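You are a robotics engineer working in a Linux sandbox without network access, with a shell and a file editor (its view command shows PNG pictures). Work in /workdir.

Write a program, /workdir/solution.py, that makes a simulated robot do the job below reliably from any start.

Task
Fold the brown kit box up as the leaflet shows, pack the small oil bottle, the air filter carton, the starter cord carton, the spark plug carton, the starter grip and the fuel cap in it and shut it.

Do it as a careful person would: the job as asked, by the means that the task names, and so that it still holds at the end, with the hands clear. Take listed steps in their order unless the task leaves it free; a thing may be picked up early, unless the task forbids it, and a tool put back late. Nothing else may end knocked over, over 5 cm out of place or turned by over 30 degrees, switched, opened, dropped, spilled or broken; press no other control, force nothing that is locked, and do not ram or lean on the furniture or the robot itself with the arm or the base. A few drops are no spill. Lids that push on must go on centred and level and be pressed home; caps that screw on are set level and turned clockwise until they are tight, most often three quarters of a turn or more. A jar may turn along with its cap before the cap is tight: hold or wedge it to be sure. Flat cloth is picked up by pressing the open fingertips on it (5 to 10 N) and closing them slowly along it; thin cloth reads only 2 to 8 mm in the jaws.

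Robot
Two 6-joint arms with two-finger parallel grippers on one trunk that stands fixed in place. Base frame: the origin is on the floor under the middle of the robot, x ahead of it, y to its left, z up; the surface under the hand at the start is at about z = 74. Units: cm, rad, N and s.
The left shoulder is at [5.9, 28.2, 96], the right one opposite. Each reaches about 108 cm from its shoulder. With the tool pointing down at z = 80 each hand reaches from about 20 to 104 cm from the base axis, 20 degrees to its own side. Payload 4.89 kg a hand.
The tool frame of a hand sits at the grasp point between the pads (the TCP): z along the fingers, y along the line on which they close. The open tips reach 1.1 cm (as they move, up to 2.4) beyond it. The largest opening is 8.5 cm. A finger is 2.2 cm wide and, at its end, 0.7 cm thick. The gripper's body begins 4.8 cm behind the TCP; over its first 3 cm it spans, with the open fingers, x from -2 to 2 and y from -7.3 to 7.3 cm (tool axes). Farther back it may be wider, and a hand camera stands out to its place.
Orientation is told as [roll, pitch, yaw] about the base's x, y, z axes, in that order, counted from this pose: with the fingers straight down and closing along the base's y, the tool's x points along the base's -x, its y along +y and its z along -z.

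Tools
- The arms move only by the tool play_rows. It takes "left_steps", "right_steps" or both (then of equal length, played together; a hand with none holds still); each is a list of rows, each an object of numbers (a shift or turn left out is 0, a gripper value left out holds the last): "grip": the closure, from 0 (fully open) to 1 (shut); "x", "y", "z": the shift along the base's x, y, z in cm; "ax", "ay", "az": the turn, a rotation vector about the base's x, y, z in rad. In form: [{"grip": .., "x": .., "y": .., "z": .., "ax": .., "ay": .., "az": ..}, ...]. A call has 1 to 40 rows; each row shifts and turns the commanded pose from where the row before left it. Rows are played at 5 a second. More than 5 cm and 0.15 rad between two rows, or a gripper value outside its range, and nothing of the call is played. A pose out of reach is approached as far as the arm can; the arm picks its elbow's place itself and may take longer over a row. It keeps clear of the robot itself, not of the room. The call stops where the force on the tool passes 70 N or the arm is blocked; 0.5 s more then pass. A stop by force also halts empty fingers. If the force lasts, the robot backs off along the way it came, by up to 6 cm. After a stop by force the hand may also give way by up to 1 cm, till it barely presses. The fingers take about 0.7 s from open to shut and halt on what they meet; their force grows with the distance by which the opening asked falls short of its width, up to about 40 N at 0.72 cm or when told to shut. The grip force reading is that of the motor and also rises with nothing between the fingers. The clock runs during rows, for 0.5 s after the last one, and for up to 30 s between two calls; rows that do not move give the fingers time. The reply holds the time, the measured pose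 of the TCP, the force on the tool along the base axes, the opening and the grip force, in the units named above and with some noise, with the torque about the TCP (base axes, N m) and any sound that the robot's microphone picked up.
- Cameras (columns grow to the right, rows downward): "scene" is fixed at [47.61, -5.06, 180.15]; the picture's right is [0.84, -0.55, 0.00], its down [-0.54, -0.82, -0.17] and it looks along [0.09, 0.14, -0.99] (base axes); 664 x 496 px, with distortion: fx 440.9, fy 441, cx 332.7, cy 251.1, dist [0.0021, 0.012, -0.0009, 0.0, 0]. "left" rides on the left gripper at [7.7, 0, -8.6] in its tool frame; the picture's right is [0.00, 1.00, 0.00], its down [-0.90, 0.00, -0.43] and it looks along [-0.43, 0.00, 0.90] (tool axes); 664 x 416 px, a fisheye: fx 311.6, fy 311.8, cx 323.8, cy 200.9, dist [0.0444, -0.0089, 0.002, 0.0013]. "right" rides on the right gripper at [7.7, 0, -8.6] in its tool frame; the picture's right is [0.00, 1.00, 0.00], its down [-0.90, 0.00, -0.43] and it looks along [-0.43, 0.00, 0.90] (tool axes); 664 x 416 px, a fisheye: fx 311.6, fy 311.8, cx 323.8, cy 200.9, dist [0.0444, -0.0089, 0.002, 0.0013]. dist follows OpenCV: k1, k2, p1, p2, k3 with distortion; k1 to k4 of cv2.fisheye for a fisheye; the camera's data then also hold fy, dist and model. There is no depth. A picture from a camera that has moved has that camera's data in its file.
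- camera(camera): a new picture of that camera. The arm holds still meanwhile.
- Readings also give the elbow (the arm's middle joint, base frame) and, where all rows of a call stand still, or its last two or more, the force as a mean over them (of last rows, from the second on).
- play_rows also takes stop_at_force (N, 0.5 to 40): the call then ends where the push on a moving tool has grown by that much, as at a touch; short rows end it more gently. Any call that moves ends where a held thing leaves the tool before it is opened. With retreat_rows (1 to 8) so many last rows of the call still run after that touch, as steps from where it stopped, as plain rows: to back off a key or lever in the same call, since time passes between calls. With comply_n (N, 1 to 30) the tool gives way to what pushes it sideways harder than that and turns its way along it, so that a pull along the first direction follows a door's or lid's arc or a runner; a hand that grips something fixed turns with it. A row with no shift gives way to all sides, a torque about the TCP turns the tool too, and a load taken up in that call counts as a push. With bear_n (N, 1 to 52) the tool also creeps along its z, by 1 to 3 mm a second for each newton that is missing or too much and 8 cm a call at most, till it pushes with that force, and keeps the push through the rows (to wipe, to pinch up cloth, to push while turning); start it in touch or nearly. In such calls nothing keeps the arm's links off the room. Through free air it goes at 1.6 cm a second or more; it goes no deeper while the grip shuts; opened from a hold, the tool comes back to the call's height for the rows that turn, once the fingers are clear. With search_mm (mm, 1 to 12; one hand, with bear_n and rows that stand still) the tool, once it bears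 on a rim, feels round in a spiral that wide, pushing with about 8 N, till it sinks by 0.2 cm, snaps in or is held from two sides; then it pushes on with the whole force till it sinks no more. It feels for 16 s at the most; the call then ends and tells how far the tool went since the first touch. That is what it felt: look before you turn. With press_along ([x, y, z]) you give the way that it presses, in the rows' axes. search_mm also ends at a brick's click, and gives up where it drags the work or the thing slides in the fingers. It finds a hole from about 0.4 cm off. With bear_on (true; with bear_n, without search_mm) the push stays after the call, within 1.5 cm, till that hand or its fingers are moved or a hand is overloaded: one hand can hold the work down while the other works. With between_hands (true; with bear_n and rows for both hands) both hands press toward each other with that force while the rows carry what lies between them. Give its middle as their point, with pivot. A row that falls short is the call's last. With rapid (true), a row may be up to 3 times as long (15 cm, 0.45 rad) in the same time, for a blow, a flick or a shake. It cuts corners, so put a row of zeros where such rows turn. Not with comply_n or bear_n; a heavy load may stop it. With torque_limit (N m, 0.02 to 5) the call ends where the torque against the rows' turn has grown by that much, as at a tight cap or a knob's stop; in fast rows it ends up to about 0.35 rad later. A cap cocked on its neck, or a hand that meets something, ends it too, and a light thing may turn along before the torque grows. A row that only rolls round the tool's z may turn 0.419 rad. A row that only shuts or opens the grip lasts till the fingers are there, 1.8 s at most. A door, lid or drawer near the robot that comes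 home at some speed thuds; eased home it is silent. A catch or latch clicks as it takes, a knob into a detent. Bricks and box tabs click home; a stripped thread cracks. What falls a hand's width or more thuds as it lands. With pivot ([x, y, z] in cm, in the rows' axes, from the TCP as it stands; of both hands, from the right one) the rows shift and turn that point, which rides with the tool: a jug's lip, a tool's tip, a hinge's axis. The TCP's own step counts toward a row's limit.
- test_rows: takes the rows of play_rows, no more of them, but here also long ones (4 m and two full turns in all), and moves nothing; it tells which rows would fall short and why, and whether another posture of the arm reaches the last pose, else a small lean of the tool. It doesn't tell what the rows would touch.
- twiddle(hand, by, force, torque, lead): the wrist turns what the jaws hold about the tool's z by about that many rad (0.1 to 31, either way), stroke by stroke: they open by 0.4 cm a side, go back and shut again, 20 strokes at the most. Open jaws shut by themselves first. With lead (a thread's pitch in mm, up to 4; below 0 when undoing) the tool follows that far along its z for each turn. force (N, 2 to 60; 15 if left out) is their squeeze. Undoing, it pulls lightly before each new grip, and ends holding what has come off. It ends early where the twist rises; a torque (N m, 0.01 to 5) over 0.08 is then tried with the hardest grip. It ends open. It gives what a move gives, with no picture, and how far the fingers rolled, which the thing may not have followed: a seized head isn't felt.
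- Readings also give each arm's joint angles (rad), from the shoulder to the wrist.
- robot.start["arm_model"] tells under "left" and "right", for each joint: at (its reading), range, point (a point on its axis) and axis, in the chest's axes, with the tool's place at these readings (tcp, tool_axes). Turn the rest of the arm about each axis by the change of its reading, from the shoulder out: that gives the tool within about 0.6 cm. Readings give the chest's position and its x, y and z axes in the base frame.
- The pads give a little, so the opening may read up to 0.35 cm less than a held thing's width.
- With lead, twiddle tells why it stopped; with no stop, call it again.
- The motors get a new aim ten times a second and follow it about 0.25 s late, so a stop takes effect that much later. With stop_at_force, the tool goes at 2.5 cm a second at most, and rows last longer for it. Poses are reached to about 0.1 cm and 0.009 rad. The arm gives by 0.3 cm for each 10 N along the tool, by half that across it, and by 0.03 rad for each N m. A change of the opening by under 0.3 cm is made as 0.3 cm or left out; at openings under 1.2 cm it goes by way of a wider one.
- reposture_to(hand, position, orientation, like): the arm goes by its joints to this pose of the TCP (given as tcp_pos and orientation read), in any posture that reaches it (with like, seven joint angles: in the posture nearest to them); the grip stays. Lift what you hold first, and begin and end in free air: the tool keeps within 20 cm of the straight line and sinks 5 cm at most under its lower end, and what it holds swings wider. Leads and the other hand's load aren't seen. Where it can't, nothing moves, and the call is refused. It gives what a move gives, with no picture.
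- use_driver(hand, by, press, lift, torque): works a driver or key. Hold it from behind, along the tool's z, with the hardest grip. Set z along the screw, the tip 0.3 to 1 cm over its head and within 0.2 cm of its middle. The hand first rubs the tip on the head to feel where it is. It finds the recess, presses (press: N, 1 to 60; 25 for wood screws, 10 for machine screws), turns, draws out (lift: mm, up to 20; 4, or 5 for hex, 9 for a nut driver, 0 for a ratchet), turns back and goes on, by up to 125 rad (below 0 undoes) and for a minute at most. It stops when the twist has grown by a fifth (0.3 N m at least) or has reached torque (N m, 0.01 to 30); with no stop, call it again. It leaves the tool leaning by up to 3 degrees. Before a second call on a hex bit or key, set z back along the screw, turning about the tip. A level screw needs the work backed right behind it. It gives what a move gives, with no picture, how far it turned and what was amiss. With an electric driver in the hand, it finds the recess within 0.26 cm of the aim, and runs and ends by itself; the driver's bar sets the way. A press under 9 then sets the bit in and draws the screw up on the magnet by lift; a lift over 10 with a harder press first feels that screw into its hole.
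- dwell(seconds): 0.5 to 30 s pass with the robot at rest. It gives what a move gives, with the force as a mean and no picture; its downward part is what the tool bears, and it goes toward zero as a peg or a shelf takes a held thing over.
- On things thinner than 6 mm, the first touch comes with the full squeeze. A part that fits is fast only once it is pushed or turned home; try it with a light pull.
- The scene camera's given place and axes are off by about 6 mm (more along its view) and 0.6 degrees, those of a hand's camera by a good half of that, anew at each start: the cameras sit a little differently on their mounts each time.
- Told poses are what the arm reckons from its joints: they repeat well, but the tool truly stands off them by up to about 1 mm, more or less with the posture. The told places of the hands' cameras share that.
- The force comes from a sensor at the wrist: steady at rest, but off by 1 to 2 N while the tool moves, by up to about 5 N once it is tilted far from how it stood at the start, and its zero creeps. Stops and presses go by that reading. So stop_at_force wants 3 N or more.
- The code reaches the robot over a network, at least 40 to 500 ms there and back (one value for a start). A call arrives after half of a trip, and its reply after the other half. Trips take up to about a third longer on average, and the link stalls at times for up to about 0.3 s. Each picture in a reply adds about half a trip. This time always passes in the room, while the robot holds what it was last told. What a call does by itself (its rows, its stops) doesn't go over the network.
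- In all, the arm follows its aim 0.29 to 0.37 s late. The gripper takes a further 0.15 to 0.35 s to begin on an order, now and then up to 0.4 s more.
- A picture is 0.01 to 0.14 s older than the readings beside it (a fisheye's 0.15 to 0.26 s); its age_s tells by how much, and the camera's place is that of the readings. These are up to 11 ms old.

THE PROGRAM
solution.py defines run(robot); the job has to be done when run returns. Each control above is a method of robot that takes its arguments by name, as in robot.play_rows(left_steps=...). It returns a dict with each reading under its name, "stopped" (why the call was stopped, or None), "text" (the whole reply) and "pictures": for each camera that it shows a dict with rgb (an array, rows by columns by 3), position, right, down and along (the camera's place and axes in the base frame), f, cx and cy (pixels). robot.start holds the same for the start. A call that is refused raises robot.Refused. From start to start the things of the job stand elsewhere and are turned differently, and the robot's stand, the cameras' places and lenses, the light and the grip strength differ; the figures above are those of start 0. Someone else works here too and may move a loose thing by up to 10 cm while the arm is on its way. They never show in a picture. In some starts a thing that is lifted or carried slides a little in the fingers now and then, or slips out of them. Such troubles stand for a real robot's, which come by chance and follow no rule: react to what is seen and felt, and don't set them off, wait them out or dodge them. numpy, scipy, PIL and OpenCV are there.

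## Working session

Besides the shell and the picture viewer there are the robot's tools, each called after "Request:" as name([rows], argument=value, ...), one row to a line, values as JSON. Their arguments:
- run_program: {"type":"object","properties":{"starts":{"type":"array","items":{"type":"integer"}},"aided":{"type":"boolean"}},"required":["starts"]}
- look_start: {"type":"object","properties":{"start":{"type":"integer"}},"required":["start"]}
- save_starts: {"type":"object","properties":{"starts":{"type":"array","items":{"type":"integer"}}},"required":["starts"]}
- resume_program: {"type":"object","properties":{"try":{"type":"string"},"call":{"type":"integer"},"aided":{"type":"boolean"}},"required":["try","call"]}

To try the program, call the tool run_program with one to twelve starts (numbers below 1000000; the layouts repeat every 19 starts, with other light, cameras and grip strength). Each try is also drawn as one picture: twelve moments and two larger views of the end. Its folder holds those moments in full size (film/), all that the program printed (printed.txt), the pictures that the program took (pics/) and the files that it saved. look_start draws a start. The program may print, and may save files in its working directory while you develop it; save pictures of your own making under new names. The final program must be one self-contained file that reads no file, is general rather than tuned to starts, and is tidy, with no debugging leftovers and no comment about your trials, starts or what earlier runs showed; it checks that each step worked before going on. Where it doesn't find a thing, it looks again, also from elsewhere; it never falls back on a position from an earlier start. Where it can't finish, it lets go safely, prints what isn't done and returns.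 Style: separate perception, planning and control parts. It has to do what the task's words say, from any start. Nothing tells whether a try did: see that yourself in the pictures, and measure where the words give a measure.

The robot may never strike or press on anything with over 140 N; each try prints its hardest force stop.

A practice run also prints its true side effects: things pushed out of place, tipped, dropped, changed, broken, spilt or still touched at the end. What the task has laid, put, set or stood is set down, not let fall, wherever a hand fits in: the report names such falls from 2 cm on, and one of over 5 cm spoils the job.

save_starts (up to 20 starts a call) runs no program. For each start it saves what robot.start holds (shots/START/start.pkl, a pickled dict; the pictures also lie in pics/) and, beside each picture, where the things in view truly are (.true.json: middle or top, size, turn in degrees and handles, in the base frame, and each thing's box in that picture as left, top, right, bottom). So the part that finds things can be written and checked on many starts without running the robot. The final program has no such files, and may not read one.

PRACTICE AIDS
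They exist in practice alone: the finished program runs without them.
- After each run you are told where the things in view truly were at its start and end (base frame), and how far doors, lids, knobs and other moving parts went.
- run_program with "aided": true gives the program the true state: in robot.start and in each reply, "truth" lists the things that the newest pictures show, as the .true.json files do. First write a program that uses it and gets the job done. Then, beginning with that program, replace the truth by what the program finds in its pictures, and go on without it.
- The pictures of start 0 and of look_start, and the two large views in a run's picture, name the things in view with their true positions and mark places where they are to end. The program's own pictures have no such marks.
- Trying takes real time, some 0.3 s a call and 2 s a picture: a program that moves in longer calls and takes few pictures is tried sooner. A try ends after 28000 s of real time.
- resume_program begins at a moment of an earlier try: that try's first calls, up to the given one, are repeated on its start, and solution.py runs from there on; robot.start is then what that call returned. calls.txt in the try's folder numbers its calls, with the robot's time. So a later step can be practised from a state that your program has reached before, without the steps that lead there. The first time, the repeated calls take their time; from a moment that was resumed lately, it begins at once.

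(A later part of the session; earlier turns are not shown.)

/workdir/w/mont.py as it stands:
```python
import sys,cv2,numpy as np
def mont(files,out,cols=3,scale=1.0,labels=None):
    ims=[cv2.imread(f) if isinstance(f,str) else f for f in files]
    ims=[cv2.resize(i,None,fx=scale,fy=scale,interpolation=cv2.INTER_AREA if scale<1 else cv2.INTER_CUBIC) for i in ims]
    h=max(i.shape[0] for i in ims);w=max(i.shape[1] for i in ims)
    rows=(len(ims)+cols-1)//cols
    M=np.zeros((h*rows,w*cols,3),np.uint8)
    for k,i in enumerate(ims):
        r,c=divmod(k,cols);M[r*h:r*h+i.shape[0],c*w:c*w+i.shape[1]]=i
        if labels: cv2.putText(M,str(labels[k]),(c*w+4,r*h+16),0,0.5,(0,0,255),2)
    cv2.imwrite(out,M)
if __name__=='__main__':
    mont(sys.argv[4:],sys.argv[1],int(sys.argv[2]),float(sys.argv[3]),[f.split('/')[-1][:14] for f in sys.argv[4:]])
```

```bash
cd /workdir; cat > w/cam.py <<'E'
import numpy as np, cv2, json
class Cam:
    def __init__(s,p):
        s.rgb=p.get('rgb'); s.pos=np.array(p['position'],float)
        s.R=np.array([p['right'],p['down'],p['along']],float)
        s.K=np.array([[p['f'],0,p['cx']],[0,p['fy'],p['cy']],[0,0,1.]]); s.d=np.array(p['dist'],float); s.fish=p['model']=='fisheye'
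    @staticmethod
    def load(f):
        p=json.load(open(f[:-4]+'.json')); p['rgb']=cv2.imread(f)[:,:,::-1].copy(); return Cam(p)
    def proj(s,P):
        P=np.asarray(P,float); c=(P.reshape(-1,3)-s.pos)@s.R.T
        if s.fish:
            r=np.hypot(c[:,0],c[:,1])+1e-9; t=np.arctan2(r,c[:,2]); t2=t*t
            td=t*(1+t2*(s.d[0]+t2*(s.d[1]+t2*(s.d[2]+t2*s.d[3])))); xy=c[:,:2]*(td/r)[:,None]
        else:
            x,y=c[:,0]/c[:,2],c[:,1]/c[:,2]; r2=x*x+y*y; k1,k2,p1,p2,k3=s.d
            g=1+r2*(k1+r2*(k2+r2*k3)); xy=np.c_[x*g+2*p1*x*y+p2*(r2+2*x*x),y*g+p1*(r2+2*y*y)+2*p2*x*y]
        return (xy*[s.K[0,0],s.K[1,1]]+s.K[:2,2]).reshape(P.shape[:-1]+(2,))
    def ray(s,uv):
        uv=np.asarray(uv,float).reshape(-1,1,2)
        n=(cv2.fisheye.undistortPoints(uv,s.K,s.d) if s.fish else cv2.undistortPoints(uv,s.K,s.d)).reshape(-1,2)
        return np.c_[n,np.ones(len(n))]@s.R
    def hit(s,uv,z):
        r=s.ray(uv); return s.pos+r*((z-s.pos[2])/r[:,2])[:,None]
    def warp(s,o,ex,ey,w,h):
        u,v=np.meshgrid(np.arange(w),np.arange(h)); P=np.array(o)+u[...,None]*np.array(ex)+v[...,None]*np.array(ey)
        m=s.proj(P).astype(np.float32); return cv2.remap(s.rgb,m[...,0],m[...,1],cv2.INTER_CUBIC)
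E
python3 -c "
import sys;sys.path.insert(0,'w')
from cam import *
c=Cam.load('shots/0/pics/000_scene.png')
print(c.hit([[421,114],[519,250]],74))
for z in (90,95,100): print(c.hit([[512,14],[643,185]],z))
"
cat > solution.py <<'E'
import numpy as np
from scipy.spatial.transform import Rotation as Rot
R0=np.diag([-1.,1,-1])
def run(robot):
    st={'r':robot.start}
    def pose(h):
        r=st['r']; return np.array(r[h+'_tcp_pos']),Rot.from_euler('xyz',r[h+'_orientation'])
    def go(h,p,e):
        p0,r0=pose(h); d=np.array(p)-p0; w=(Rot.from_euler('xyz',e)*r0.inv()).as_rotvec()
        n=int(max(np.linalg.norm(d)/4,np.linalg.norm(w)/.13))+1
        row=dict(zip(['x','y','z','ax','ay','az'],[float(v) for v in np.r_[d,w]/n]))
        st['r']=robot.play_rows(**{h+'_steps':[row]*n+[{}]})
        print(st['r']['text']); print(st['r'].keys(), st['r']['pictures'].keys())
    go('right',[55,-35,105],[0,0,0])
    go('left',[76,6,103],[0,-1.0,0])
    robot.camera(camera='left')
    go('left',[83,14,100],[0,-1.0,0])
    robot.camera(camera='left')
    go('left',[83,6,100],[0,-1.0,0])
    robot.camera(camera='left')
    go('left',[83,-2,100],[0,-1.0,0])
    robot.camera(camera='left')
    go('left',[72,0,105],[0,0.2,0])
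    r=robot.camera(camera='left')
    print(r['text'],r.keys())
    r=robot.camera(camera='scene')
    print(r['truth'])
E
```

```text
[[ 96.34024117  27.69821935  74.        ]
 [ 95.81320625 -14.53114037  74.        ]]
[[120.24470445  31.25307945  90.        ]
 [118.89168927 -16.33023803  90.        ]]
[[116.21615733  29.23904287  95.        ]
 [114.93818459 -15.7051555   95.        ]]
[[112.18761022  27.2250063  100.        ]
 [110.98467992 -15.08007297 100.        ]]
```

```bash
cd /workdir; python3 - <<'E'
s=open('solution.py').read()
a=s.index("    go('left',[76,6,103]"); b=s.index("    go('left',[72,0,105]")
s=s[:a]+"""    go('left',[90,6,103],[0,-.6,0])
    go('left',[98,16,99],[0,-.6,0])
    go('left',[98,6,99],[0,-.6,0])
    go('left',[98,-4,99],[0,-.6,0])
    go('left',[95,-2,93],[0,-.6,0])
    go('left',[95,14,93],[0,-.6,0])
"""+s[b:]
s=s.replace("print(st['r']['text']); print(st['r'].keys(), st['r']['pictures'].keys())","print(st['r']['t'],st['r'][h+'_tcp_pos'],st['r']['stopped'],st['r'].get('pictures',{}).keys()); robot.camera(camera=h)")
open('solution.py','w').write(s)
E
```

```text
(no output)
```

Request:
run_program(starts=[0], aided=true)

```text
start 0: the program ran to its end; ended at 16 s after 18 calls; force stops 0; side effects: none; picture: runs/002_start0/film.png
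truly, at the start (base frame, cm): brown kit box middle [68.6, 5.3, 74.1], turned -144.0 degrees; small oil bottle middle [61.6, -22.2, 75.0], turned 160.0 degrees; brown kit box inside top [68.7, 5.2, 74.3], turned -144.0 degrees; air filter carton middle [68.3, 42.8, 75.0], turned -172.0 degrees; starter cord carton middle [58.7, 36.1, 75.0], turned 86.0 degrees; spark plug carton middle [75.8, 30.7, 75.1], turned 69.0 degrees; starter grip middle [61.5, -40.6, 74.9], turned 167.0 degrees; fuel cap middle [52.4, -13.2, 75.0], turned -36.0 degrees; brown kit box left front ear middle [72.8, 21.8, 74.1], turned to -0.0 degrees (shut 90.0, open 0.0); brown kit box right back ear middle [64.2, -11.1, 74.1], turned to 0.0 degrees (shut 90.0, open 0.0); brown kit box right lid wing middle [71.3, -19.0, 74.1], turned to 0.0 degrees (shut 90.0, open 0.0); brown kit box inner wall middle [58.8, 18.5, 74.1], turned to -0.0 degrees (shut 90.0, open 0.0); brown kit box wall top middle [60.5, 16.3, 74.1], turned to -0.0 degrees (shut 90.0, open 0.0); brown kit box right side middle [57.9, -2.5, 74.1], turned to 0.0 degrees (shut 90.0, open 0.0); brown kit box front wall middle [62.2, 13.9, 74.1], turned to -0.0 degrees (shut 90.0, open 0.0); brown kit box left side middle [79.2, 13.1, 74.1], turned to 0.0 degrees (shut 90.0, open 0.0)
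truly, at the end (base frame, cm): brown kit box middle [68.6, 5.3, 74.1], turned -144.0 degrees; small oil bottle middle [61.6, -22.2, 75.0], turned 160.0 degrees; brown kit box inside top [68.7, 5.2, 74.3], turned -144.0 degrees; air filter carton middle [68.3, 42.8, 75.0], turned -172.0 degrees; starter cord carton middle [58.7, 36.1, 75.0], turned 86.0 degrees; spark plug carton middle [75.8, 30.7, 75.1], turned 69.0 degrees; starter grip middle [61.5, -40.6, 74.9], turned 167.0 degrees; fuel cap middle [52.4, -13.2, 75.0], turned -36.0 degrees; brown kit box back wall middle [74.9, -3.4, 74.1], turned to -0.0 degrees (shut 90.0, open 0.0); brown kit box right back ear middle [64.2, -11.1, 74.1], turned to 0.0 degrees (shut 90.0, open 0.0); brown kit box right side middle [57.9, -2.5, 74.1], turned to 0.0 degrees (shut 90.0, open 0.0); brown kit box left back ear middle [85.5, 4.5, 74.1], turned to 0.0 degrees (shut 90.0, open 0.0); brown kit box lid middle [80.9, -11.6, 74.1], turned to 0.0 degrees (shut 90.0, open 0.0); brown kit box left side middle [79.2, 13.1, 74.1], turned to 0.0 degrees (shut 90.0, open 0.0); brown kit box front wall middle [62.2, 13.9, 74.1], turned to -0.0 degrees (shut 90.0, open 0.0); brown kit box right lid wing middle [71.3, -19.0, 74.1], turned to 0.0 degrees (shut 90.0, open 0.0)
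truly, parts that move: brown kit box left front ear turns from 90 (shut) to 0 (open) degrees: -0 at the start, -0 to -0 on the way, -0 at the end; brown kit box right back ear turns from 90 (shut) to 0 (open) degrees: 0 at the start, 0 to 0 on the way, 0 at the end; brown kit box right lid wing turns from 90 (shut) to 0 (open) degrees: 0 at the start, 0 to 0 on the way, 0 at the end; brown kit box inner wall turns from 90 (shut) to 0 (open) degrees: -0 at the start, -0 to -0 on the way, -0 at the end; brown kit box wall top turns from 90 (shut) to 0 (open) degrees: -0 at the start, -0 to -0 on the way, -0 at the end; brown kit box right side turns from 90 (shut) to 0 (open) degrees: 0 at the start, 0 to 0 on the way, 0 at the end; brown kit box front wall turns from 90 (shut) to 0 (open) degrees: -0 at the start, -0 to -0 on the way, -0 at the end; brown kit box left side turns from 90 (shut) to 0 (open) degrees: 0 at the start, 0 to 0 on the way, 0 at the end
top_z': [74.0, 74.3]}, {'name': 'small oil bottle', 'centre': [61.6, -22.2, 75.0], 'size': [8.0, 3.6, 2.1], 'yaw': 160.0, 'tilt': 0, 'foot_top_z': [74.0, 76.1]}, {'name': 'brown kit box inside', 'top': [68.7, 5.2, 74.3], 'size': [18.6, 12.6], 'yaw': -144.0}, {'name': 'air filter carton', 'centre': [68.3, 42.8, 75.0], 'size': [5.8, 4.2, 2.0], 'yaw': -172.0, 'tilt': 0, 'foot_top_z': [74.0, 76.0]}, {'name': 'starter cord carton', 'centre': [58.7, 36.1, 75.0], 'size': [6.6, 3.0, 2.0], 'yaw': 86.0, 'tilt': 0, 'foot_top_z': [74.0, 76.0]}, {'name': 'spark plug carton', 'centre': [75.8, 30.7, 75.1], 'size': [8.0, 2.2, 2.2], 'yaw': 69.0, 'tilt': 0, 'foot_top_z': [74.0, 76.2]}, {'name': 'starter grip', 'centre': [61.5, -40.6, 74.9], 'size': [6.2, 3.0, 1.8], 'yaw': 167.0, 'tilt': 0, 'foot_top_z': [74.0, 75.8]}, {'name': 'fuel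 cap', 'centre': [52.4, -13.2, 75.0], 'size': [4.1, 4.1, 2.1], 'yaw': -36.0, 'tilt': 0, 'foot_top_z': [74.0, 76.1]}, {'name': 'brown kit box back wall', 'centre': [74.9, -3.4, 74.1], 'moves': 'turns', 'axis': [-0.81, -0.59, 0.0], 'pivot': [73.4, -1.3, 74.1], 'now': -0.0, 'shut_open': [90.0, 0.0]}, {'name': 'brown kit box right back ear', 'centre': [64.2, -11.1, 74.1], 'handles': [[65.9, -12.6, 74.1]], 'moves': 'turns', 'axis': [-0.81, -0.59, 0.0], 'pivot': [62.5, -8.9, 74.1], 'now': 0.0, 'shut_open': [90.0, 0.0]}, {'name': 'brown kit box right side', 'centre': [57.9, -2.5, 74.1], 'moves': 'turns', 'axis': [-0.59, 0.81, 0.0], 'pivot': [60.0, -1.0, 74.1], 'now': 0.0, 'shut_open': [90.0, 0.0]}, {'name': 'brown kit box left back ear', 'centre': [85.5, 4.5, 74.1], 'handles': [[86.0, 2.1, 74.1]], 'moves': 'turns', 'axis': [-0.81, -0.59, 0.0], 'pivot': [83.9, 6.8, 74.1], 'now': 0.0, 'shut_open': [90.0, 0.0]}, {'name': 'brown kit box lid', 'centre': [80.9, -11.6, 74.1], 'moves': 'turns', 'axis': [-0.81, -0.59, 0.0], 'pivot': [76.4, -5.4, 74.1], 'now': 0.0, 'shut_open': [90.0, 0.0]}, {'name': 'brown kit box left side', 'centre': [79.2, 13.1, 74.1], 'moves': 'turns', 'axis': [0.59, -0.81, 0.0], 'pivot': [77.1, 11.6, 74.1], 'now': 0.0, 'shut_open': [90.0, 0.0]}, {'name': 'brown kit box front wall', 'centre': [62.2, 13.9, 74.1], 'moves': 'turns', 'axis': [0.81, 0.59, 0.0], 'pivot': [63.7, 11.9, 74.1], 'now': -0.0, 'shut_open': [90.0, 0.0]}, {'name': 'brown kit box right lid wing', 'centre': [71.3, -19.0, 74.1], 'handles': [[70.8, -20.9, 74.1]], 'moves': 'turns', 'axis': [-0.59, 0.81, 0.0], 'pivot': [72.7, -17.6, 74.1], 'now': 0.0, 'shut_open': [90.0, 0.0]}]
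```

```bash
cd /workdir; ls runs/002_start0 runs/002_start0/*/; cut -c1-250 runs/002_start0/printed.txt; cat runs/002_start0/calls.txt | cut -c1-200
```

```text
runs/002_start0:
calls.txt
film
film.png
pics
printed.txt
solution.py

runs/002_start0/film/:
00_0s.png
01_0s.png
02_6s.png
03_6s.png
04_6s.png
05_13s.png
06_13s.png
07_16s.png
08_16s.png
09_16s.png
10_16s.png
11_16s.png

runs/002_start0/pics/:
000_left.json
000_left.png
000_right.json
000_right.png
000_scene.json
000_scene.png
002_right.json
002_right.png
004_left.json
004_left.png
007_left.json
007_left.png
009_left.json
009_left.png
011_left.json
011_left.png
013_left.json
013_left.png
016_left.json
016_left.png
018_left.json
018_left.png
019_left.json
019_left.png
020_scene.json
020_scene.png
1.9 [54.99, -35.06, 105.01] None dict_keys([])
4.5 [89.96, 5.98, 103.01] None dict_keys([])
6.3 [98.02, 15.93, 98.96] None dict_keys([])
8.0 [97.98, 6.04, 99.04] None dict_keys([])
9.4 [97.9, -1.0, 98.98] None dict_keys([])
10.8 [95.0, -2.01, 93.01] None dict_keys([])
12.8 [95.06, 14.01, 93.01] None dict_keys([])
15.4 [71.94, 0.04, 104.95] None dict_keys([])
taken dict_keys(['stopped', 'text', 'taken', 'truth', 'pictures'])
[{'name': 'brown kit box', 'centre': [68.6, 5.3, 74.1], 'size': [21.3, 16.3, 0.3], 'yaw': -144.0, 'tilt': 0, 'foot_top_z': [74.0, 74.3]}, {'name': 'small oil bottle', 'centre': [61.6, -22.2, 75.0], 'size': [8.0, 3.6, 2.1], 'yaw': 160.0, 'tilt': 0, 'f
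1 1.9 s play_rows
2 2.0 s camera
3 4.5 s play_rows
4 4.6 s camera
5 6.3 s play_rows
6 6.4 s camera
7 8.0 s play_rows
8 8.0 s camera
9 9.4 s play_rows
10 9.4 s camera
11 10.8 s play_rows
12 10.9 s camera
13 12.8 s play_rows
14 12.9 s camera
15 15.4 s play_rows
16 15.5 s camera
17 15.6 s camera
18 15.7 s camera
```

```bash
cd /workdir; python3 -c "
import sys;sys.path.insert(0,'w')
from cam import *
from mont import mont
ims=[]
for n in ['007','009','011','013','016']:
    c=Cam.load(f'runs/002_start0/pics/{n}_left.png')
    up=np.array([.52,0,.854]); s=0.03
    o=np.array([96,29,74])+up*31
    ims.append(c.warp(o,np.array([0,-1,0])*s,-up*s,1500,1050)[:,:,::-1])
    cv2.imwrite(f'w/leaf{n}.png',ims[-1])
"
```

```text
(no output)
```

View /workdir/w/leaf009.png

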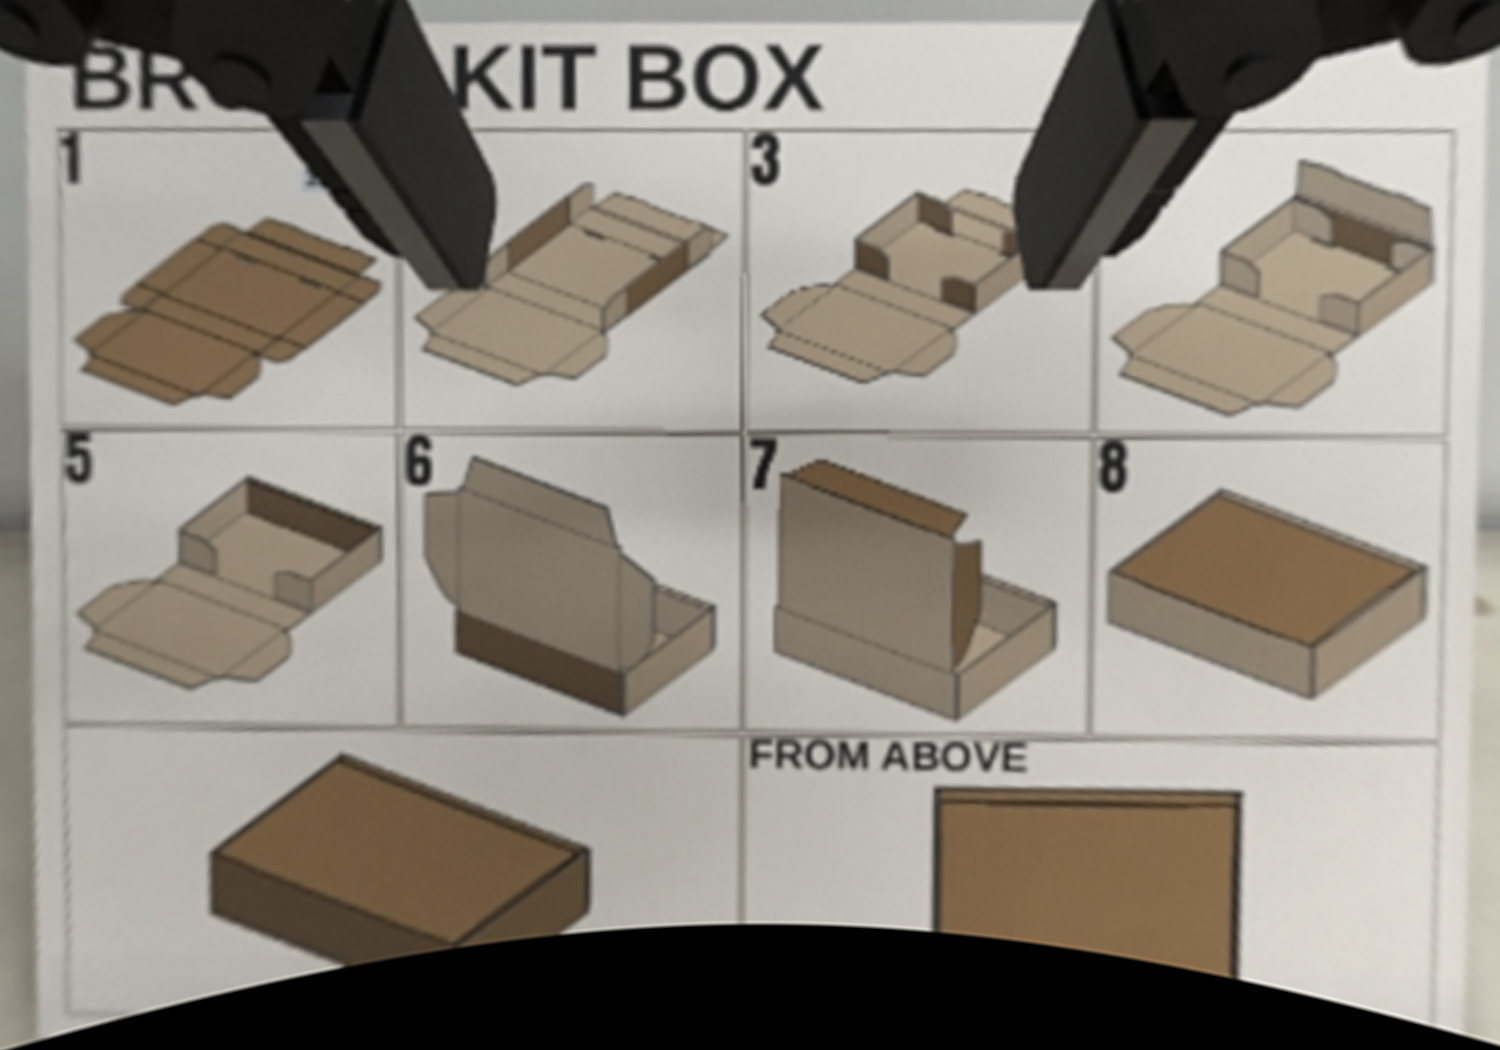

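```bash
cd /workdir; cat > w/rect.py <<'E'
import sys;sys.path.insert(0,'w')
from cam import *
def truth(i):
    T={}
    for c in ['scene','left','right']:
        for t in json.load(open(f'shots/{i}/pics/000_{c}.true.json'))['things']: T[t['name']]=t
    return T
def rect(c,b,s=0.04,z=74.3,x0=-18,x1=18,y0=-22,y1=35):
    a=np.radians(b['yaw']);ex=np.array([np.cos(a),np.sin(a),0]);ey=np.array([-np.sin(a),np.cos(a),0])
    o=np.array(b['centre'][:2]+[z])+ex*x0+ey*y0
    return c.warp(o,ey*s,ex*s,int((y1-y0)/s),int((x1-x0)/s))
if __name__=='__main__':
    b=truth(0)['brown kit box']
    im=rect(Cam.load('runs/002_start0/pics/018_left.png'),b)[:,:,::-1].copy()
    for y in range(-20,36,5): cv2.line(im,(int((y+22)/.04),0),(int((y+22)/.04),15),(0,0,255)); cv2.putText(im,str(y),(int((y+22)/.04),30),0,.5,(0,0,255))
    for x in range(-15,16,5): cv2.line(im,(0,int((x+18)/.04)),(15,int((x+18)/.04)),(0,0,255)); cv2.putText(im,str(x),(20,int((x+18)/.04)),0,.5,(0,0,255))
    cv2.imwrite('w/r.png',im)
E
python3 w/rect.py
```

```text
(no output)
```

View /workdir/w/r.png

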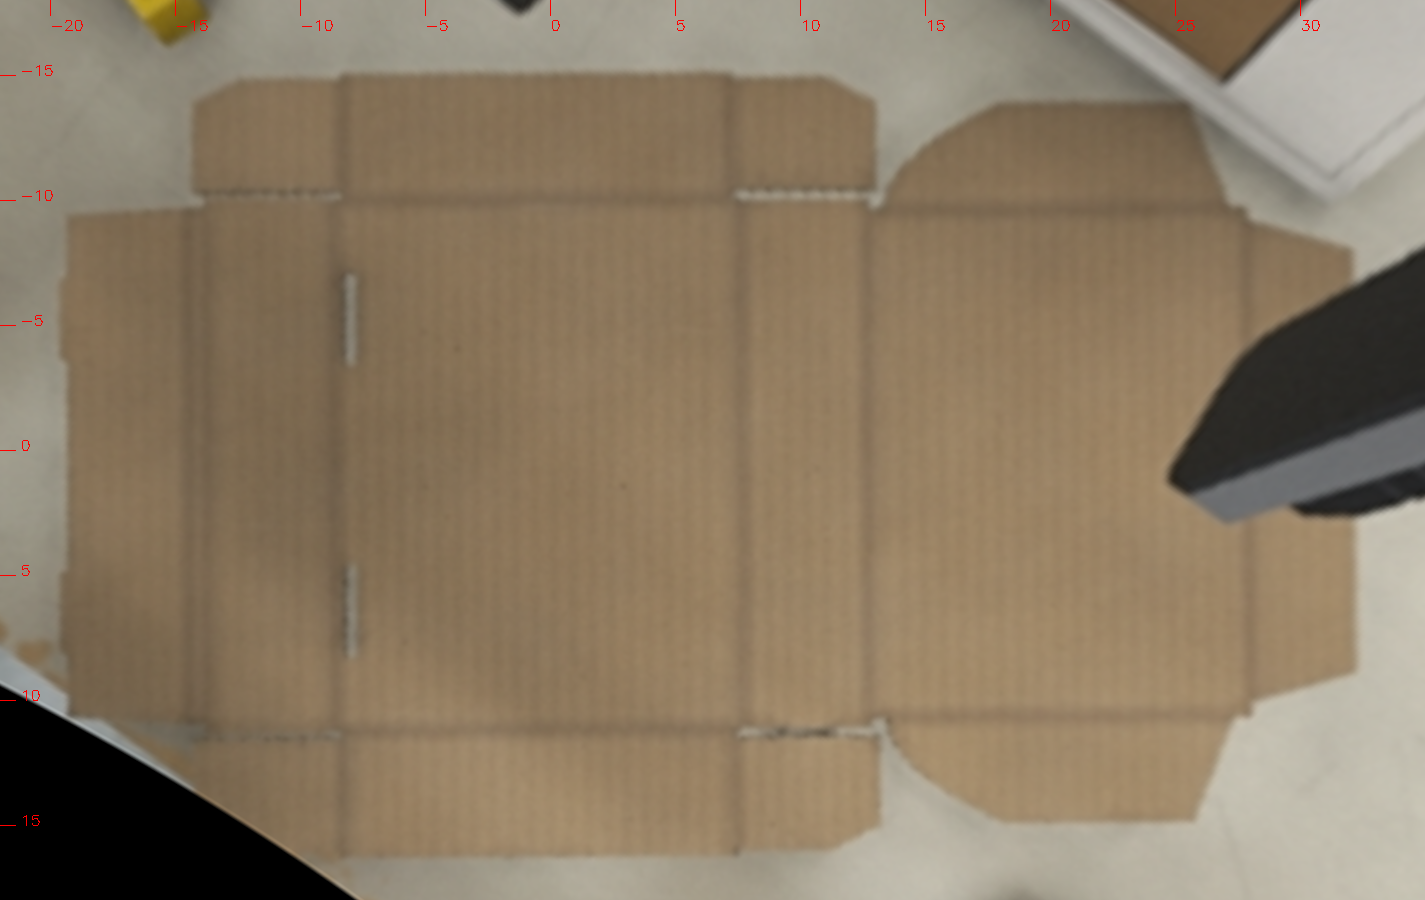

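View /workdir/runs/002_start0/film.png

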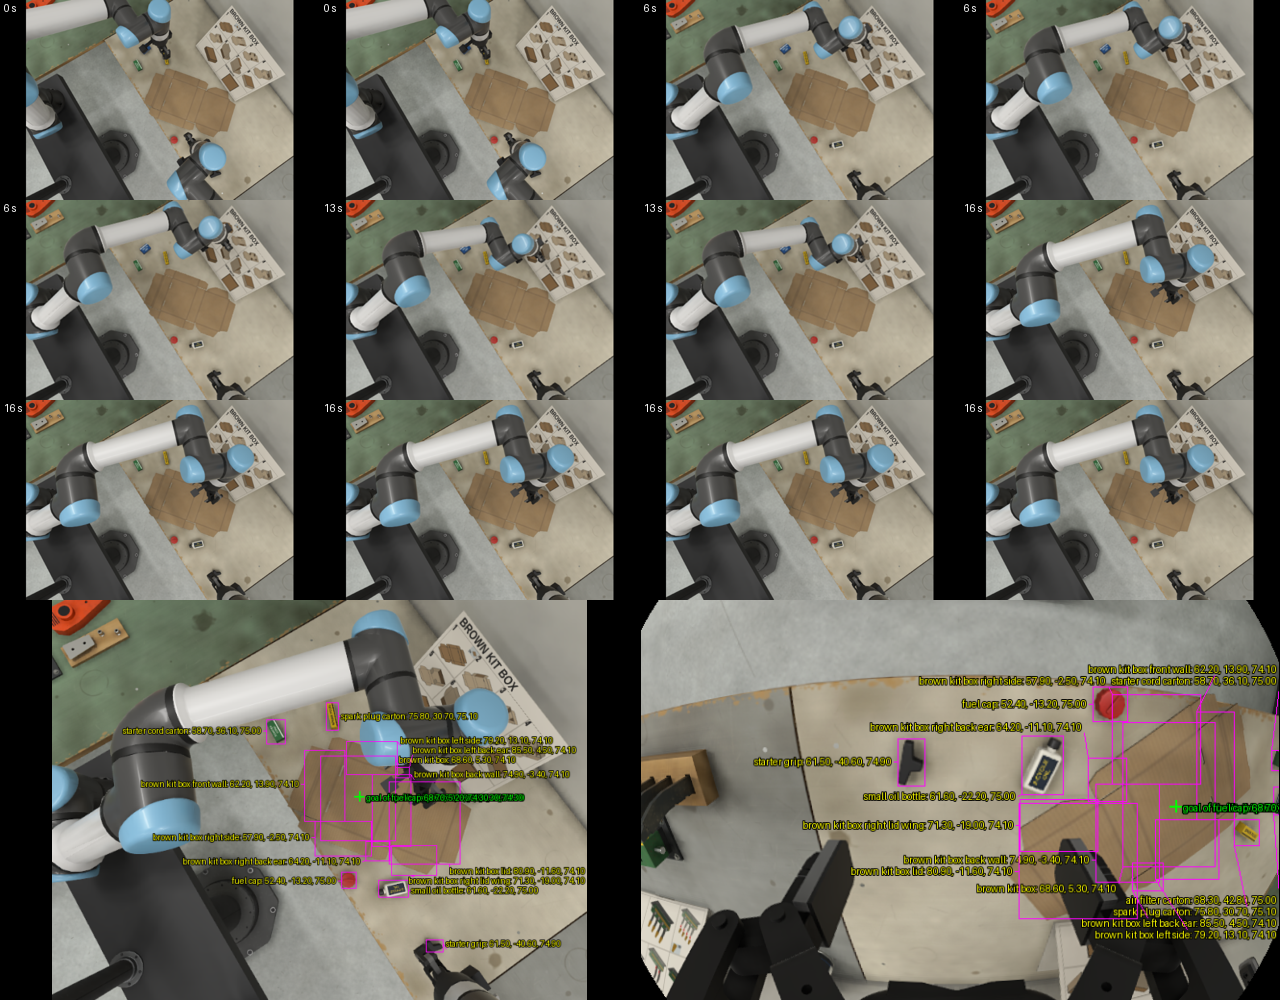

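```bash
cd /workdir; cat > w/devlib.py <<'E'
import numpy as np, cv2
from scipy.spatial.transform import Rotation as Rot
np.set_printoptions(precision=2,suppress=True,linewidth=200)
R0=np.diag([-1.,1,-1])
HANDS=('left','right')
def rot(axis,deg):
    a=np.array(axis,float); return Rot.from_rotvec(a/np.linalg.norm(a)*np.radians(deg)).as_matrix()
def RX(d): return rot([1,0,0],d)
def RY(d): return rot([0,1,0],d)
def RZ(d): return rot([0,0,1],d)
def T(p,R=np.eye(3)):
    M=np.eye(4);M[:3,:3]=R;M[:3,3]=p;return M
class Dev:
    def __init__(s,robot):
        s.robot=robot; s.st=dict(robot.start); s.aim={h:s.meas(h) for h in HANDS}; s.truth={}; s.note(robot.start); s.B=np.eye(4); s.n=0
    def note(s,r):
        s.fresh={t['name'].replace('brown kit box ',''):t for t in r.get('truth',[])}; s.truth.update(s.fresh)
    def setbox(s):
        b=s.truth['brown kit box']; s.B=T(b['centre'][:2]+[74.0],RZ(b['yaw']))
    def meas(s,h): return T(s.st[h+'_tcp_pos'],Rot.from_euler('xyz',s.st[h+'_orientation']).as_matrix()@R0)
    def angles(s):
        b=s.fresh.get('brown kit box')
        return (f"box {b['centre']} {b['yaw']} t{b['tilt']} | " if b else '')+' '.join(f"{''.join(w[0] for w in n.split()) if ' ' in n else n}={t['now']:.0f}" for n,t in s.fresh.items() if 'now' in t)
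    def shot(s,c):
        r=s.robot.camera(camera=c); s.n+=1; s.note(r); print(f'  #{s.n} shot {c}',s.angles()); return r['pictures'][c]
    def log(s,hs,tag=''):
        o=f"#{s.n} {s.st['t']:.1f} {tag}"
        for h in hs:
            M=np.linalg.inv(s.B)@s.meas(h); e=(s.meas(h)-s.aim[h])[:3,3]@s.B[:3,:3]
            o+=f" {h[0].upper()} p{M[:3,3]} e{e} F{np.array(s.st[h+'_contact_force'])@s.B[:3,:3]} g{s.st[h+'_finger_gap']}"
        print(o,s.st['stopped'] or '',s.angles())
    def move(s,left=None,right=None,v=4,w=.13,grip=None,tag='',hold=0,quiet=False,**kw):
        paths={h:(p if isinstance(p,list) else [p]) for h,p in (('left',left),('right',right)) if p is not None}
        rows={h:[] for h in paths}; cur={h:s.aim[h] for h in paths}
        for k in range(max(map(len,paths.values()))):
            d={}
            for h,p in paths.items():
                M=s.B@p[min(k,len(p)-1)]
                d[h]=np.r_[M[:3,3]-cur[h][:3,3],Rot.from_matrix(M[:3,:3]@cur[h][:3,:3].T).as_rotvec()]; cur[h]=M
            n=int(max(max(np.linalg.norm(x[:3])/v,np.linalg.norm(x[3:])/w) for x in d.values()))+1
            for h in paths:
                rows[h]+=[dict(zip(['x','y','z','ax','ay','az'],map(float,d[h]/n))) for _ in range(n)]
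        for h in paths:
            rows[h]+=[{'x':0} for _ in range(hold)]
            g=grip.get(h) if isinstance(grip,dict) else grip
            if g is not None: rows[h][0]['grip']=g
        if 'press_along' in kw: kw['press_along']=[float(x) for x in s.B[:3,:3]@np.array(kw['press_along'])]
        N=len(next(iter(rows.values())))
        for i in range(0,N,40):
            r=s.robot.play_rows(**{h+'_steps':rows[h][i:i+40] for h in rows},**kw); s.n+=1; s.st.update(r); s.note(r)
            if r['stopped']: break
        for h in paths: s.aim[h]=cur[h]
        if not quiet or r['stopped']: s.log(paths,tag)
        if r['stopped'] or 'bear_n' in kw or 'comply_n' in kw:
            for h in paths: s.aim[h]=s.meas(h)
        return r
    def cur(s,h): return np.linalg.inv(s.B)@s.aim[h]
    def rel(s,h,d,**kw): return s.move(**{h:T(d)@s.cur(h)},**kw)
E
cat > w/mk.sh <<'E'
cat /workdir/w/devlib.py /workdir/w/$1 > /workdir/solution.py
E
cat > w/e1.py <<'E'
def run(robot):
    D=Dev(robot); D.setbox()
    Rd=RZ(180)@R0   # tool down, base yaw ~0
    D.move(left=T([18,-2,12],Rd),right=T([0,12,12],RX(-25)@Rd),grip=1)
    r=D.rel('right',[0,0,-11],stop_at_force=4); print(r['text'])
    r=D.rel('right',[0,0,-.3],v=.1,hold=3)
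    for i in range(3): r=D.rel('right',[0,0,0],hold=3)
    r=D.rel('right',[0,0,0.1],hold=3)
    r=D.rel('right',[0,0,-0.1],hold=3)
    D.rel('left',[0,0,-8])
    r=D.rel('left',[0,0,-3],v=.1,stop_at_force=3)
    r=D.rel('left',[0,0,0],hold=3)
    r=D.rel('left',[0,0,.05],hold=3)
    r=D.rel('left',[0,0,.05],hold=3)
    r=D.rel('left',[0,0,.05],hold=3)
    D.shot('left')
    r=D.rel('left',[-2,0,0],v=.1,stop_at_force=4)
    r=D.rel('left',[0,0,0],hold=3)
    p=D.cur('left')[:3,3]
    for a in range(5,50,5):
        D.move(left=T(p+5.1*np.array([np.cos(np.radians(a))-1,0,np.sin(np.radians(a))]),Rd),v=.2,hold=2,tag=str(a))
    D.shot('left');D.shot('right');D.shot('scene')
E
sh w/mk.sh e1.py
```

```text
(no output)
```

Request:
run_program(starts=[1], aided=true)

```text
start 1: the program ran to its end; ended at 53 s after 29 calls; force stops 0; side effects: kit box back is still touched; picture: runs/003_start1/film.png
truly, at the start (base frame, cm): brown kit box middle [68.8, 8.1, 74.1], turned -176.0 degrees; small oil bottle middle [52.2, -22.7, 75.0], turned 149.0 degrees; brown kit box inside top [68.8, 8.0, 74.3], turned -176.0 degrees; air filter carton middle [66.3, 44.5, 75.0], turned 85.0 degrees; starter cord carton middle [68.0, 34.6, 75.0], turned 164.0 degrees; spark plug carton middle [53.7, 37.6, 75.1], turned 40.0 degrees; starter grip middle [59.1, -34.7, 74.9], turned 82.0 degrees; fuel cap middle [86.4, -24.9, 75.0], turned 152.0 degrees; brown kit box lid flap middle [70.9, -22.5, 74.1], turned to 0.0 degrees (shut 90.0, open 0.0); brown kit box right lid wing middle [58.1, -13.9, 74.1], turned to 0.0 degrees (shut 90.0, open 0.0); brown kit box lid middle [70.2, -12.7, 74.1], turned to 0.0 degrees (shut 90.0, open 0.0); brown kit box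 left lid wing middle [82.4, -12.2, 74.1], turned to 0.0 degrees (shut 90.0, open 0.0); brown kit box inner wall middle [67.7, 24.6, 74.1], turned to -0.0 degrees (shut 90.0, open 0.0); brown kit box back wall middle [69.5, -2.6, 74.1], turned to -0.0 degrees (shut 90.0, open 0.0); brown kit box right back ear middle [56.3, -3.4, 74.1], turned to 0.0 degrees (shut 90.0, open 0.0); brown kit box wall top middle [67.9, 21.7, 74.1], turned to -0.0 degrees (shut 90.0, open 0.0)
truly, at the end (base frame, cm): brown kit box middle [69.6, 8.0, 74.1], turned -178.0 degrees; small oil bottle middle [52.2, -22.7, 75.0], turned 149.0 degrees; brown kit box inside top [69.6, 7.9, 74.3], turned -178.0 degrees; air filter carton middle [66.3, 44.5, 75.0], turned 85.0 degrees; starter cord carton middle [68.0, 34.6, 75.0], turned 164.0 degrees; spark plug carton middle [53.7, 37.6, 75.1], turned 40.0 degrees; starter grip middle [59.1, -34.7, 74.9], turned 82.0 degrees; fuel cap middle [86.4, -24.9, 75.0], turned 152.0 degrees; brown kit box back wall middle [70.0, -2.7, 74.1], turned to -0.0 degrees (shut 90.0, open 0.0); brown kit box right side middle [56.4, 7.6, 74.2], turned to 0.8 degrees (shut 90.0, open 0.0); brown kit box lid middle [70.3, -12.9, 74.1], turned to 0.0 degrees (shut 90.0, open 0.0); brown kit box right front ear middle [56.1, 18.4, 74.2], turned to 0.0 degrees (shut 90.0, open 0.0); brown kit box right back ear middle [56.8, -3.1, 74.2], turned to 0.0 degrees (shut 90.0, open 0.0); brown kit box left back ear middle [83.2, -2.2, 74.2], turned to 0.0 degrees (shut 90.0, open 0.0); brown kit box right lid wing middle [58.2, -13.6, 74.2], turned to 0.0 degrees (shut 90.0, open 0.0); brown kit box left lid wing middle [82.5, -12.8, 74.2], turned to 0.0 degrees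 (shut 90.0, open 0.0)
truly, parts that move: brown kit box lid flap turns from 90 (shut) to 0 (open) degrees: 0 at the start, 0 to 0 on the way, 0 at the end; brown kit box right lid wing turns from 90 (shut) to 0 (open) degrees: 0 at the start, 0 to 0 on the way, 0 at the end; brown kit box lid turns from 90 (shut) to 0 (open) degrees: 0 at the start, 0 to 0 on the way, 0 at the end; brown kit box left lid wing turns from 90 (shut) to 0 (open) degrees: 0 at the start, 0 to 0 on the way, 0 at the end; brown kit box inner wall turns from 90 (shut) to 0 (open) degrees: -0 at the start, -0 to -0 on the way, -0 at the end; brown kit box back wall turns from 90 (shut) to 0 (open) degrees: -0 at the start, -0 to -0 on the way, -0 at the end; brown kit box right back ear turns from 90 (shut) to 0 (open) degrees: 0 at the start, 0 to 0 on the way, 0 at the end; brown kit box wall top turns from 90 (shut) to 0 (open) degrees: -0 at the start, -0 to -0 on the way, -0 at the end
 p[18.11 -2.09  2.52] e[0.   0.   0.01] F[ 0.06 -0.61  0.5 ] g0.0  box [68.8, 8.1, 74.1] -176.0 t0 | bw=-0 rs=0 lid=0 rfe=-0 rbe=0 lbe=0 rlw=0 llw=0
#14 29.6  L p[18.11 -2.09  2.52] e[ 0.    0.   -0.04] F[-0.21 -0.19  0.7 ] g0.0  box [68.8, 8.1, 74.1] -176.0 t0 | bw=-0 rs=0 lid=0 rfe=-0 rbe=0 lbe=0 rlw=0 llw=0
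  #15 shot left box [68.8, 8.1, 74.1] -176.0 t0 | bw=-0 rs=0 lid=0 rfe=-0 rbe=0 lbe=0 rlw=0 llw=0
#16 34.9  L p[15.98 -2.16  2.58] e[-0.13 -0.07  0.02] F[ 1.78 -0.33  0.6 ] g0.0  box [69.6, 8.0, 74.1] -178.0 t0 | bw=-0 rs=0 lid=0 rfe=0 rbe=0 lbe=0 rlw=0 llw=0
#17 36.5  L p[15.98 -2.15  2.58] e[-0.13 -0.06  0.02] F[ 1.35 -0.8   0.7 ] g0.0  box [69.6, 8.0, 74.1] -178.0 t0 | bw=-0 rs=-0 lid=0 rfe=0 rbe=0 lbe=0 rlw=0 llw=0
#18 38.3 5 L p[15.93 -2.08  2.97] e[-0.16  0.01 -0.03] F[0.31 0.08 0.4 ] g0.0  box [69.6, 8.0, 74.1] -178.0 t0 | bw=-0 rs=1 lid=0 rfe=0 rbe=0 lbe=0 rlw=0 llw=0
#19 40.1 10 L p[15.9  -2.03  3.39] e[-0.13  0.05 -0.06] F[-0.11 -0.19  0.1 ] g0.0  box [69.6, 8.0, 74.1] -178.0 t0 | bw=-0 rs=1 lid=0 rfe=0 rbe=0 lbe=0 rlw=0 llw=0
#20 41.9 15 L p[15.85 -2.11  3.86] e[-0.08 -0.02 -0.02] F[ 0.29 -0.12  0.1 ] g0.0  box [69.6, 8.0, 74.1] -178.0 t0 | bw=-0 rs=1 lid=0 rfe=0 rbe=0 lbe=0 rlw=0 llw=0
#21 43.7 20 L p[15.72 -2.12  4.24] e[-0.08 -0.03 -0.06] F[ 0.29 -0.22 -0.2 ] g0.0  box [69.6, 8.0, 74.1] -178.0 t0 | bw=-0 rs=1 lid=0 rfe=0 rbe=0 lbe=0 rlw=0 llw=0
#22 45.5 25 L p[15.53 -2.08  4.72] e[-0.1   0.01  0.  ] F[ 0.57 -0.44  0.1 ] g0.0  box [69.6, 8.0, 74.1] -178.0 t0 | bw=-0 rs=1 lid=0 rfe=0 rbe=0 lbe=0 rlw=0 llw=0
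#23 47.4 30 L p[15.31 -2.07  5.08] e[-0.11  0.02 -0.03] F[-0.04 -0.6   0.  ] g0.0  box [69.6, 8.0, 74.1] -178.0 t0 | bw=-0 rs=1 lid=0 rfe=0 rbe=0 lbe=0 rlw=0 llw=0
#24 49.2 35 L p[15.06 -2.1   5.49] e[-0.13 -0.01  0.  ] F[ 0.58 -0.34 -0.1 ] g0.0  box [69.6, 8.0, 74.1] -178.0 t0 | bw=-0 rs=1 lid=0 rfe=0 rbe=0 lbe=0 rlw=0 llw=0
#25 51.0 40 L p[14.81 -2.09  5.79] e[-0.1   0.   -0.05] F[ 0.08 -0.31  0.1 ] g0.0  box [69.6, 8.0, 74.1] -178.0 t0 | bw=-0 rs=1 lid=0 rfe=0 rbe=0 lbe=0 rlw=0 llw=0
#26 52.8 45 L p[14.45 -2.1   6.18] e[-0.17 -0.01  0.01] F[-0.11 -0.19  0.4 ] g0.0  box [69.6, 8.0, 74.1] -178.0 t0 | bw=-0 rs=1 lid=0 rfe=0 rbe=0 lbe=0 rlw=0 llw=0
  #27 shot left box [69.6, 8.0, 74.1] -178.0 t0 | bw=-0 rs=1 lid=0 rfe=0 rbe=0 lbe=0 rlw=0 llw=0
  #28 shot right box [69.6, 8.0, 74.1] -178.0 t0 | bw=-0 rs=1 lid=0 rfe=0 rbe=0 lbe=0 rlw=0 llw=0
  #29 shot scene box [69.6, 8.0, 74.1] -178.0 t0 | bw=-0 rs=1 lid=0 rfe=0 rbe=0 lbe=0 rlw=0 llw=0
```

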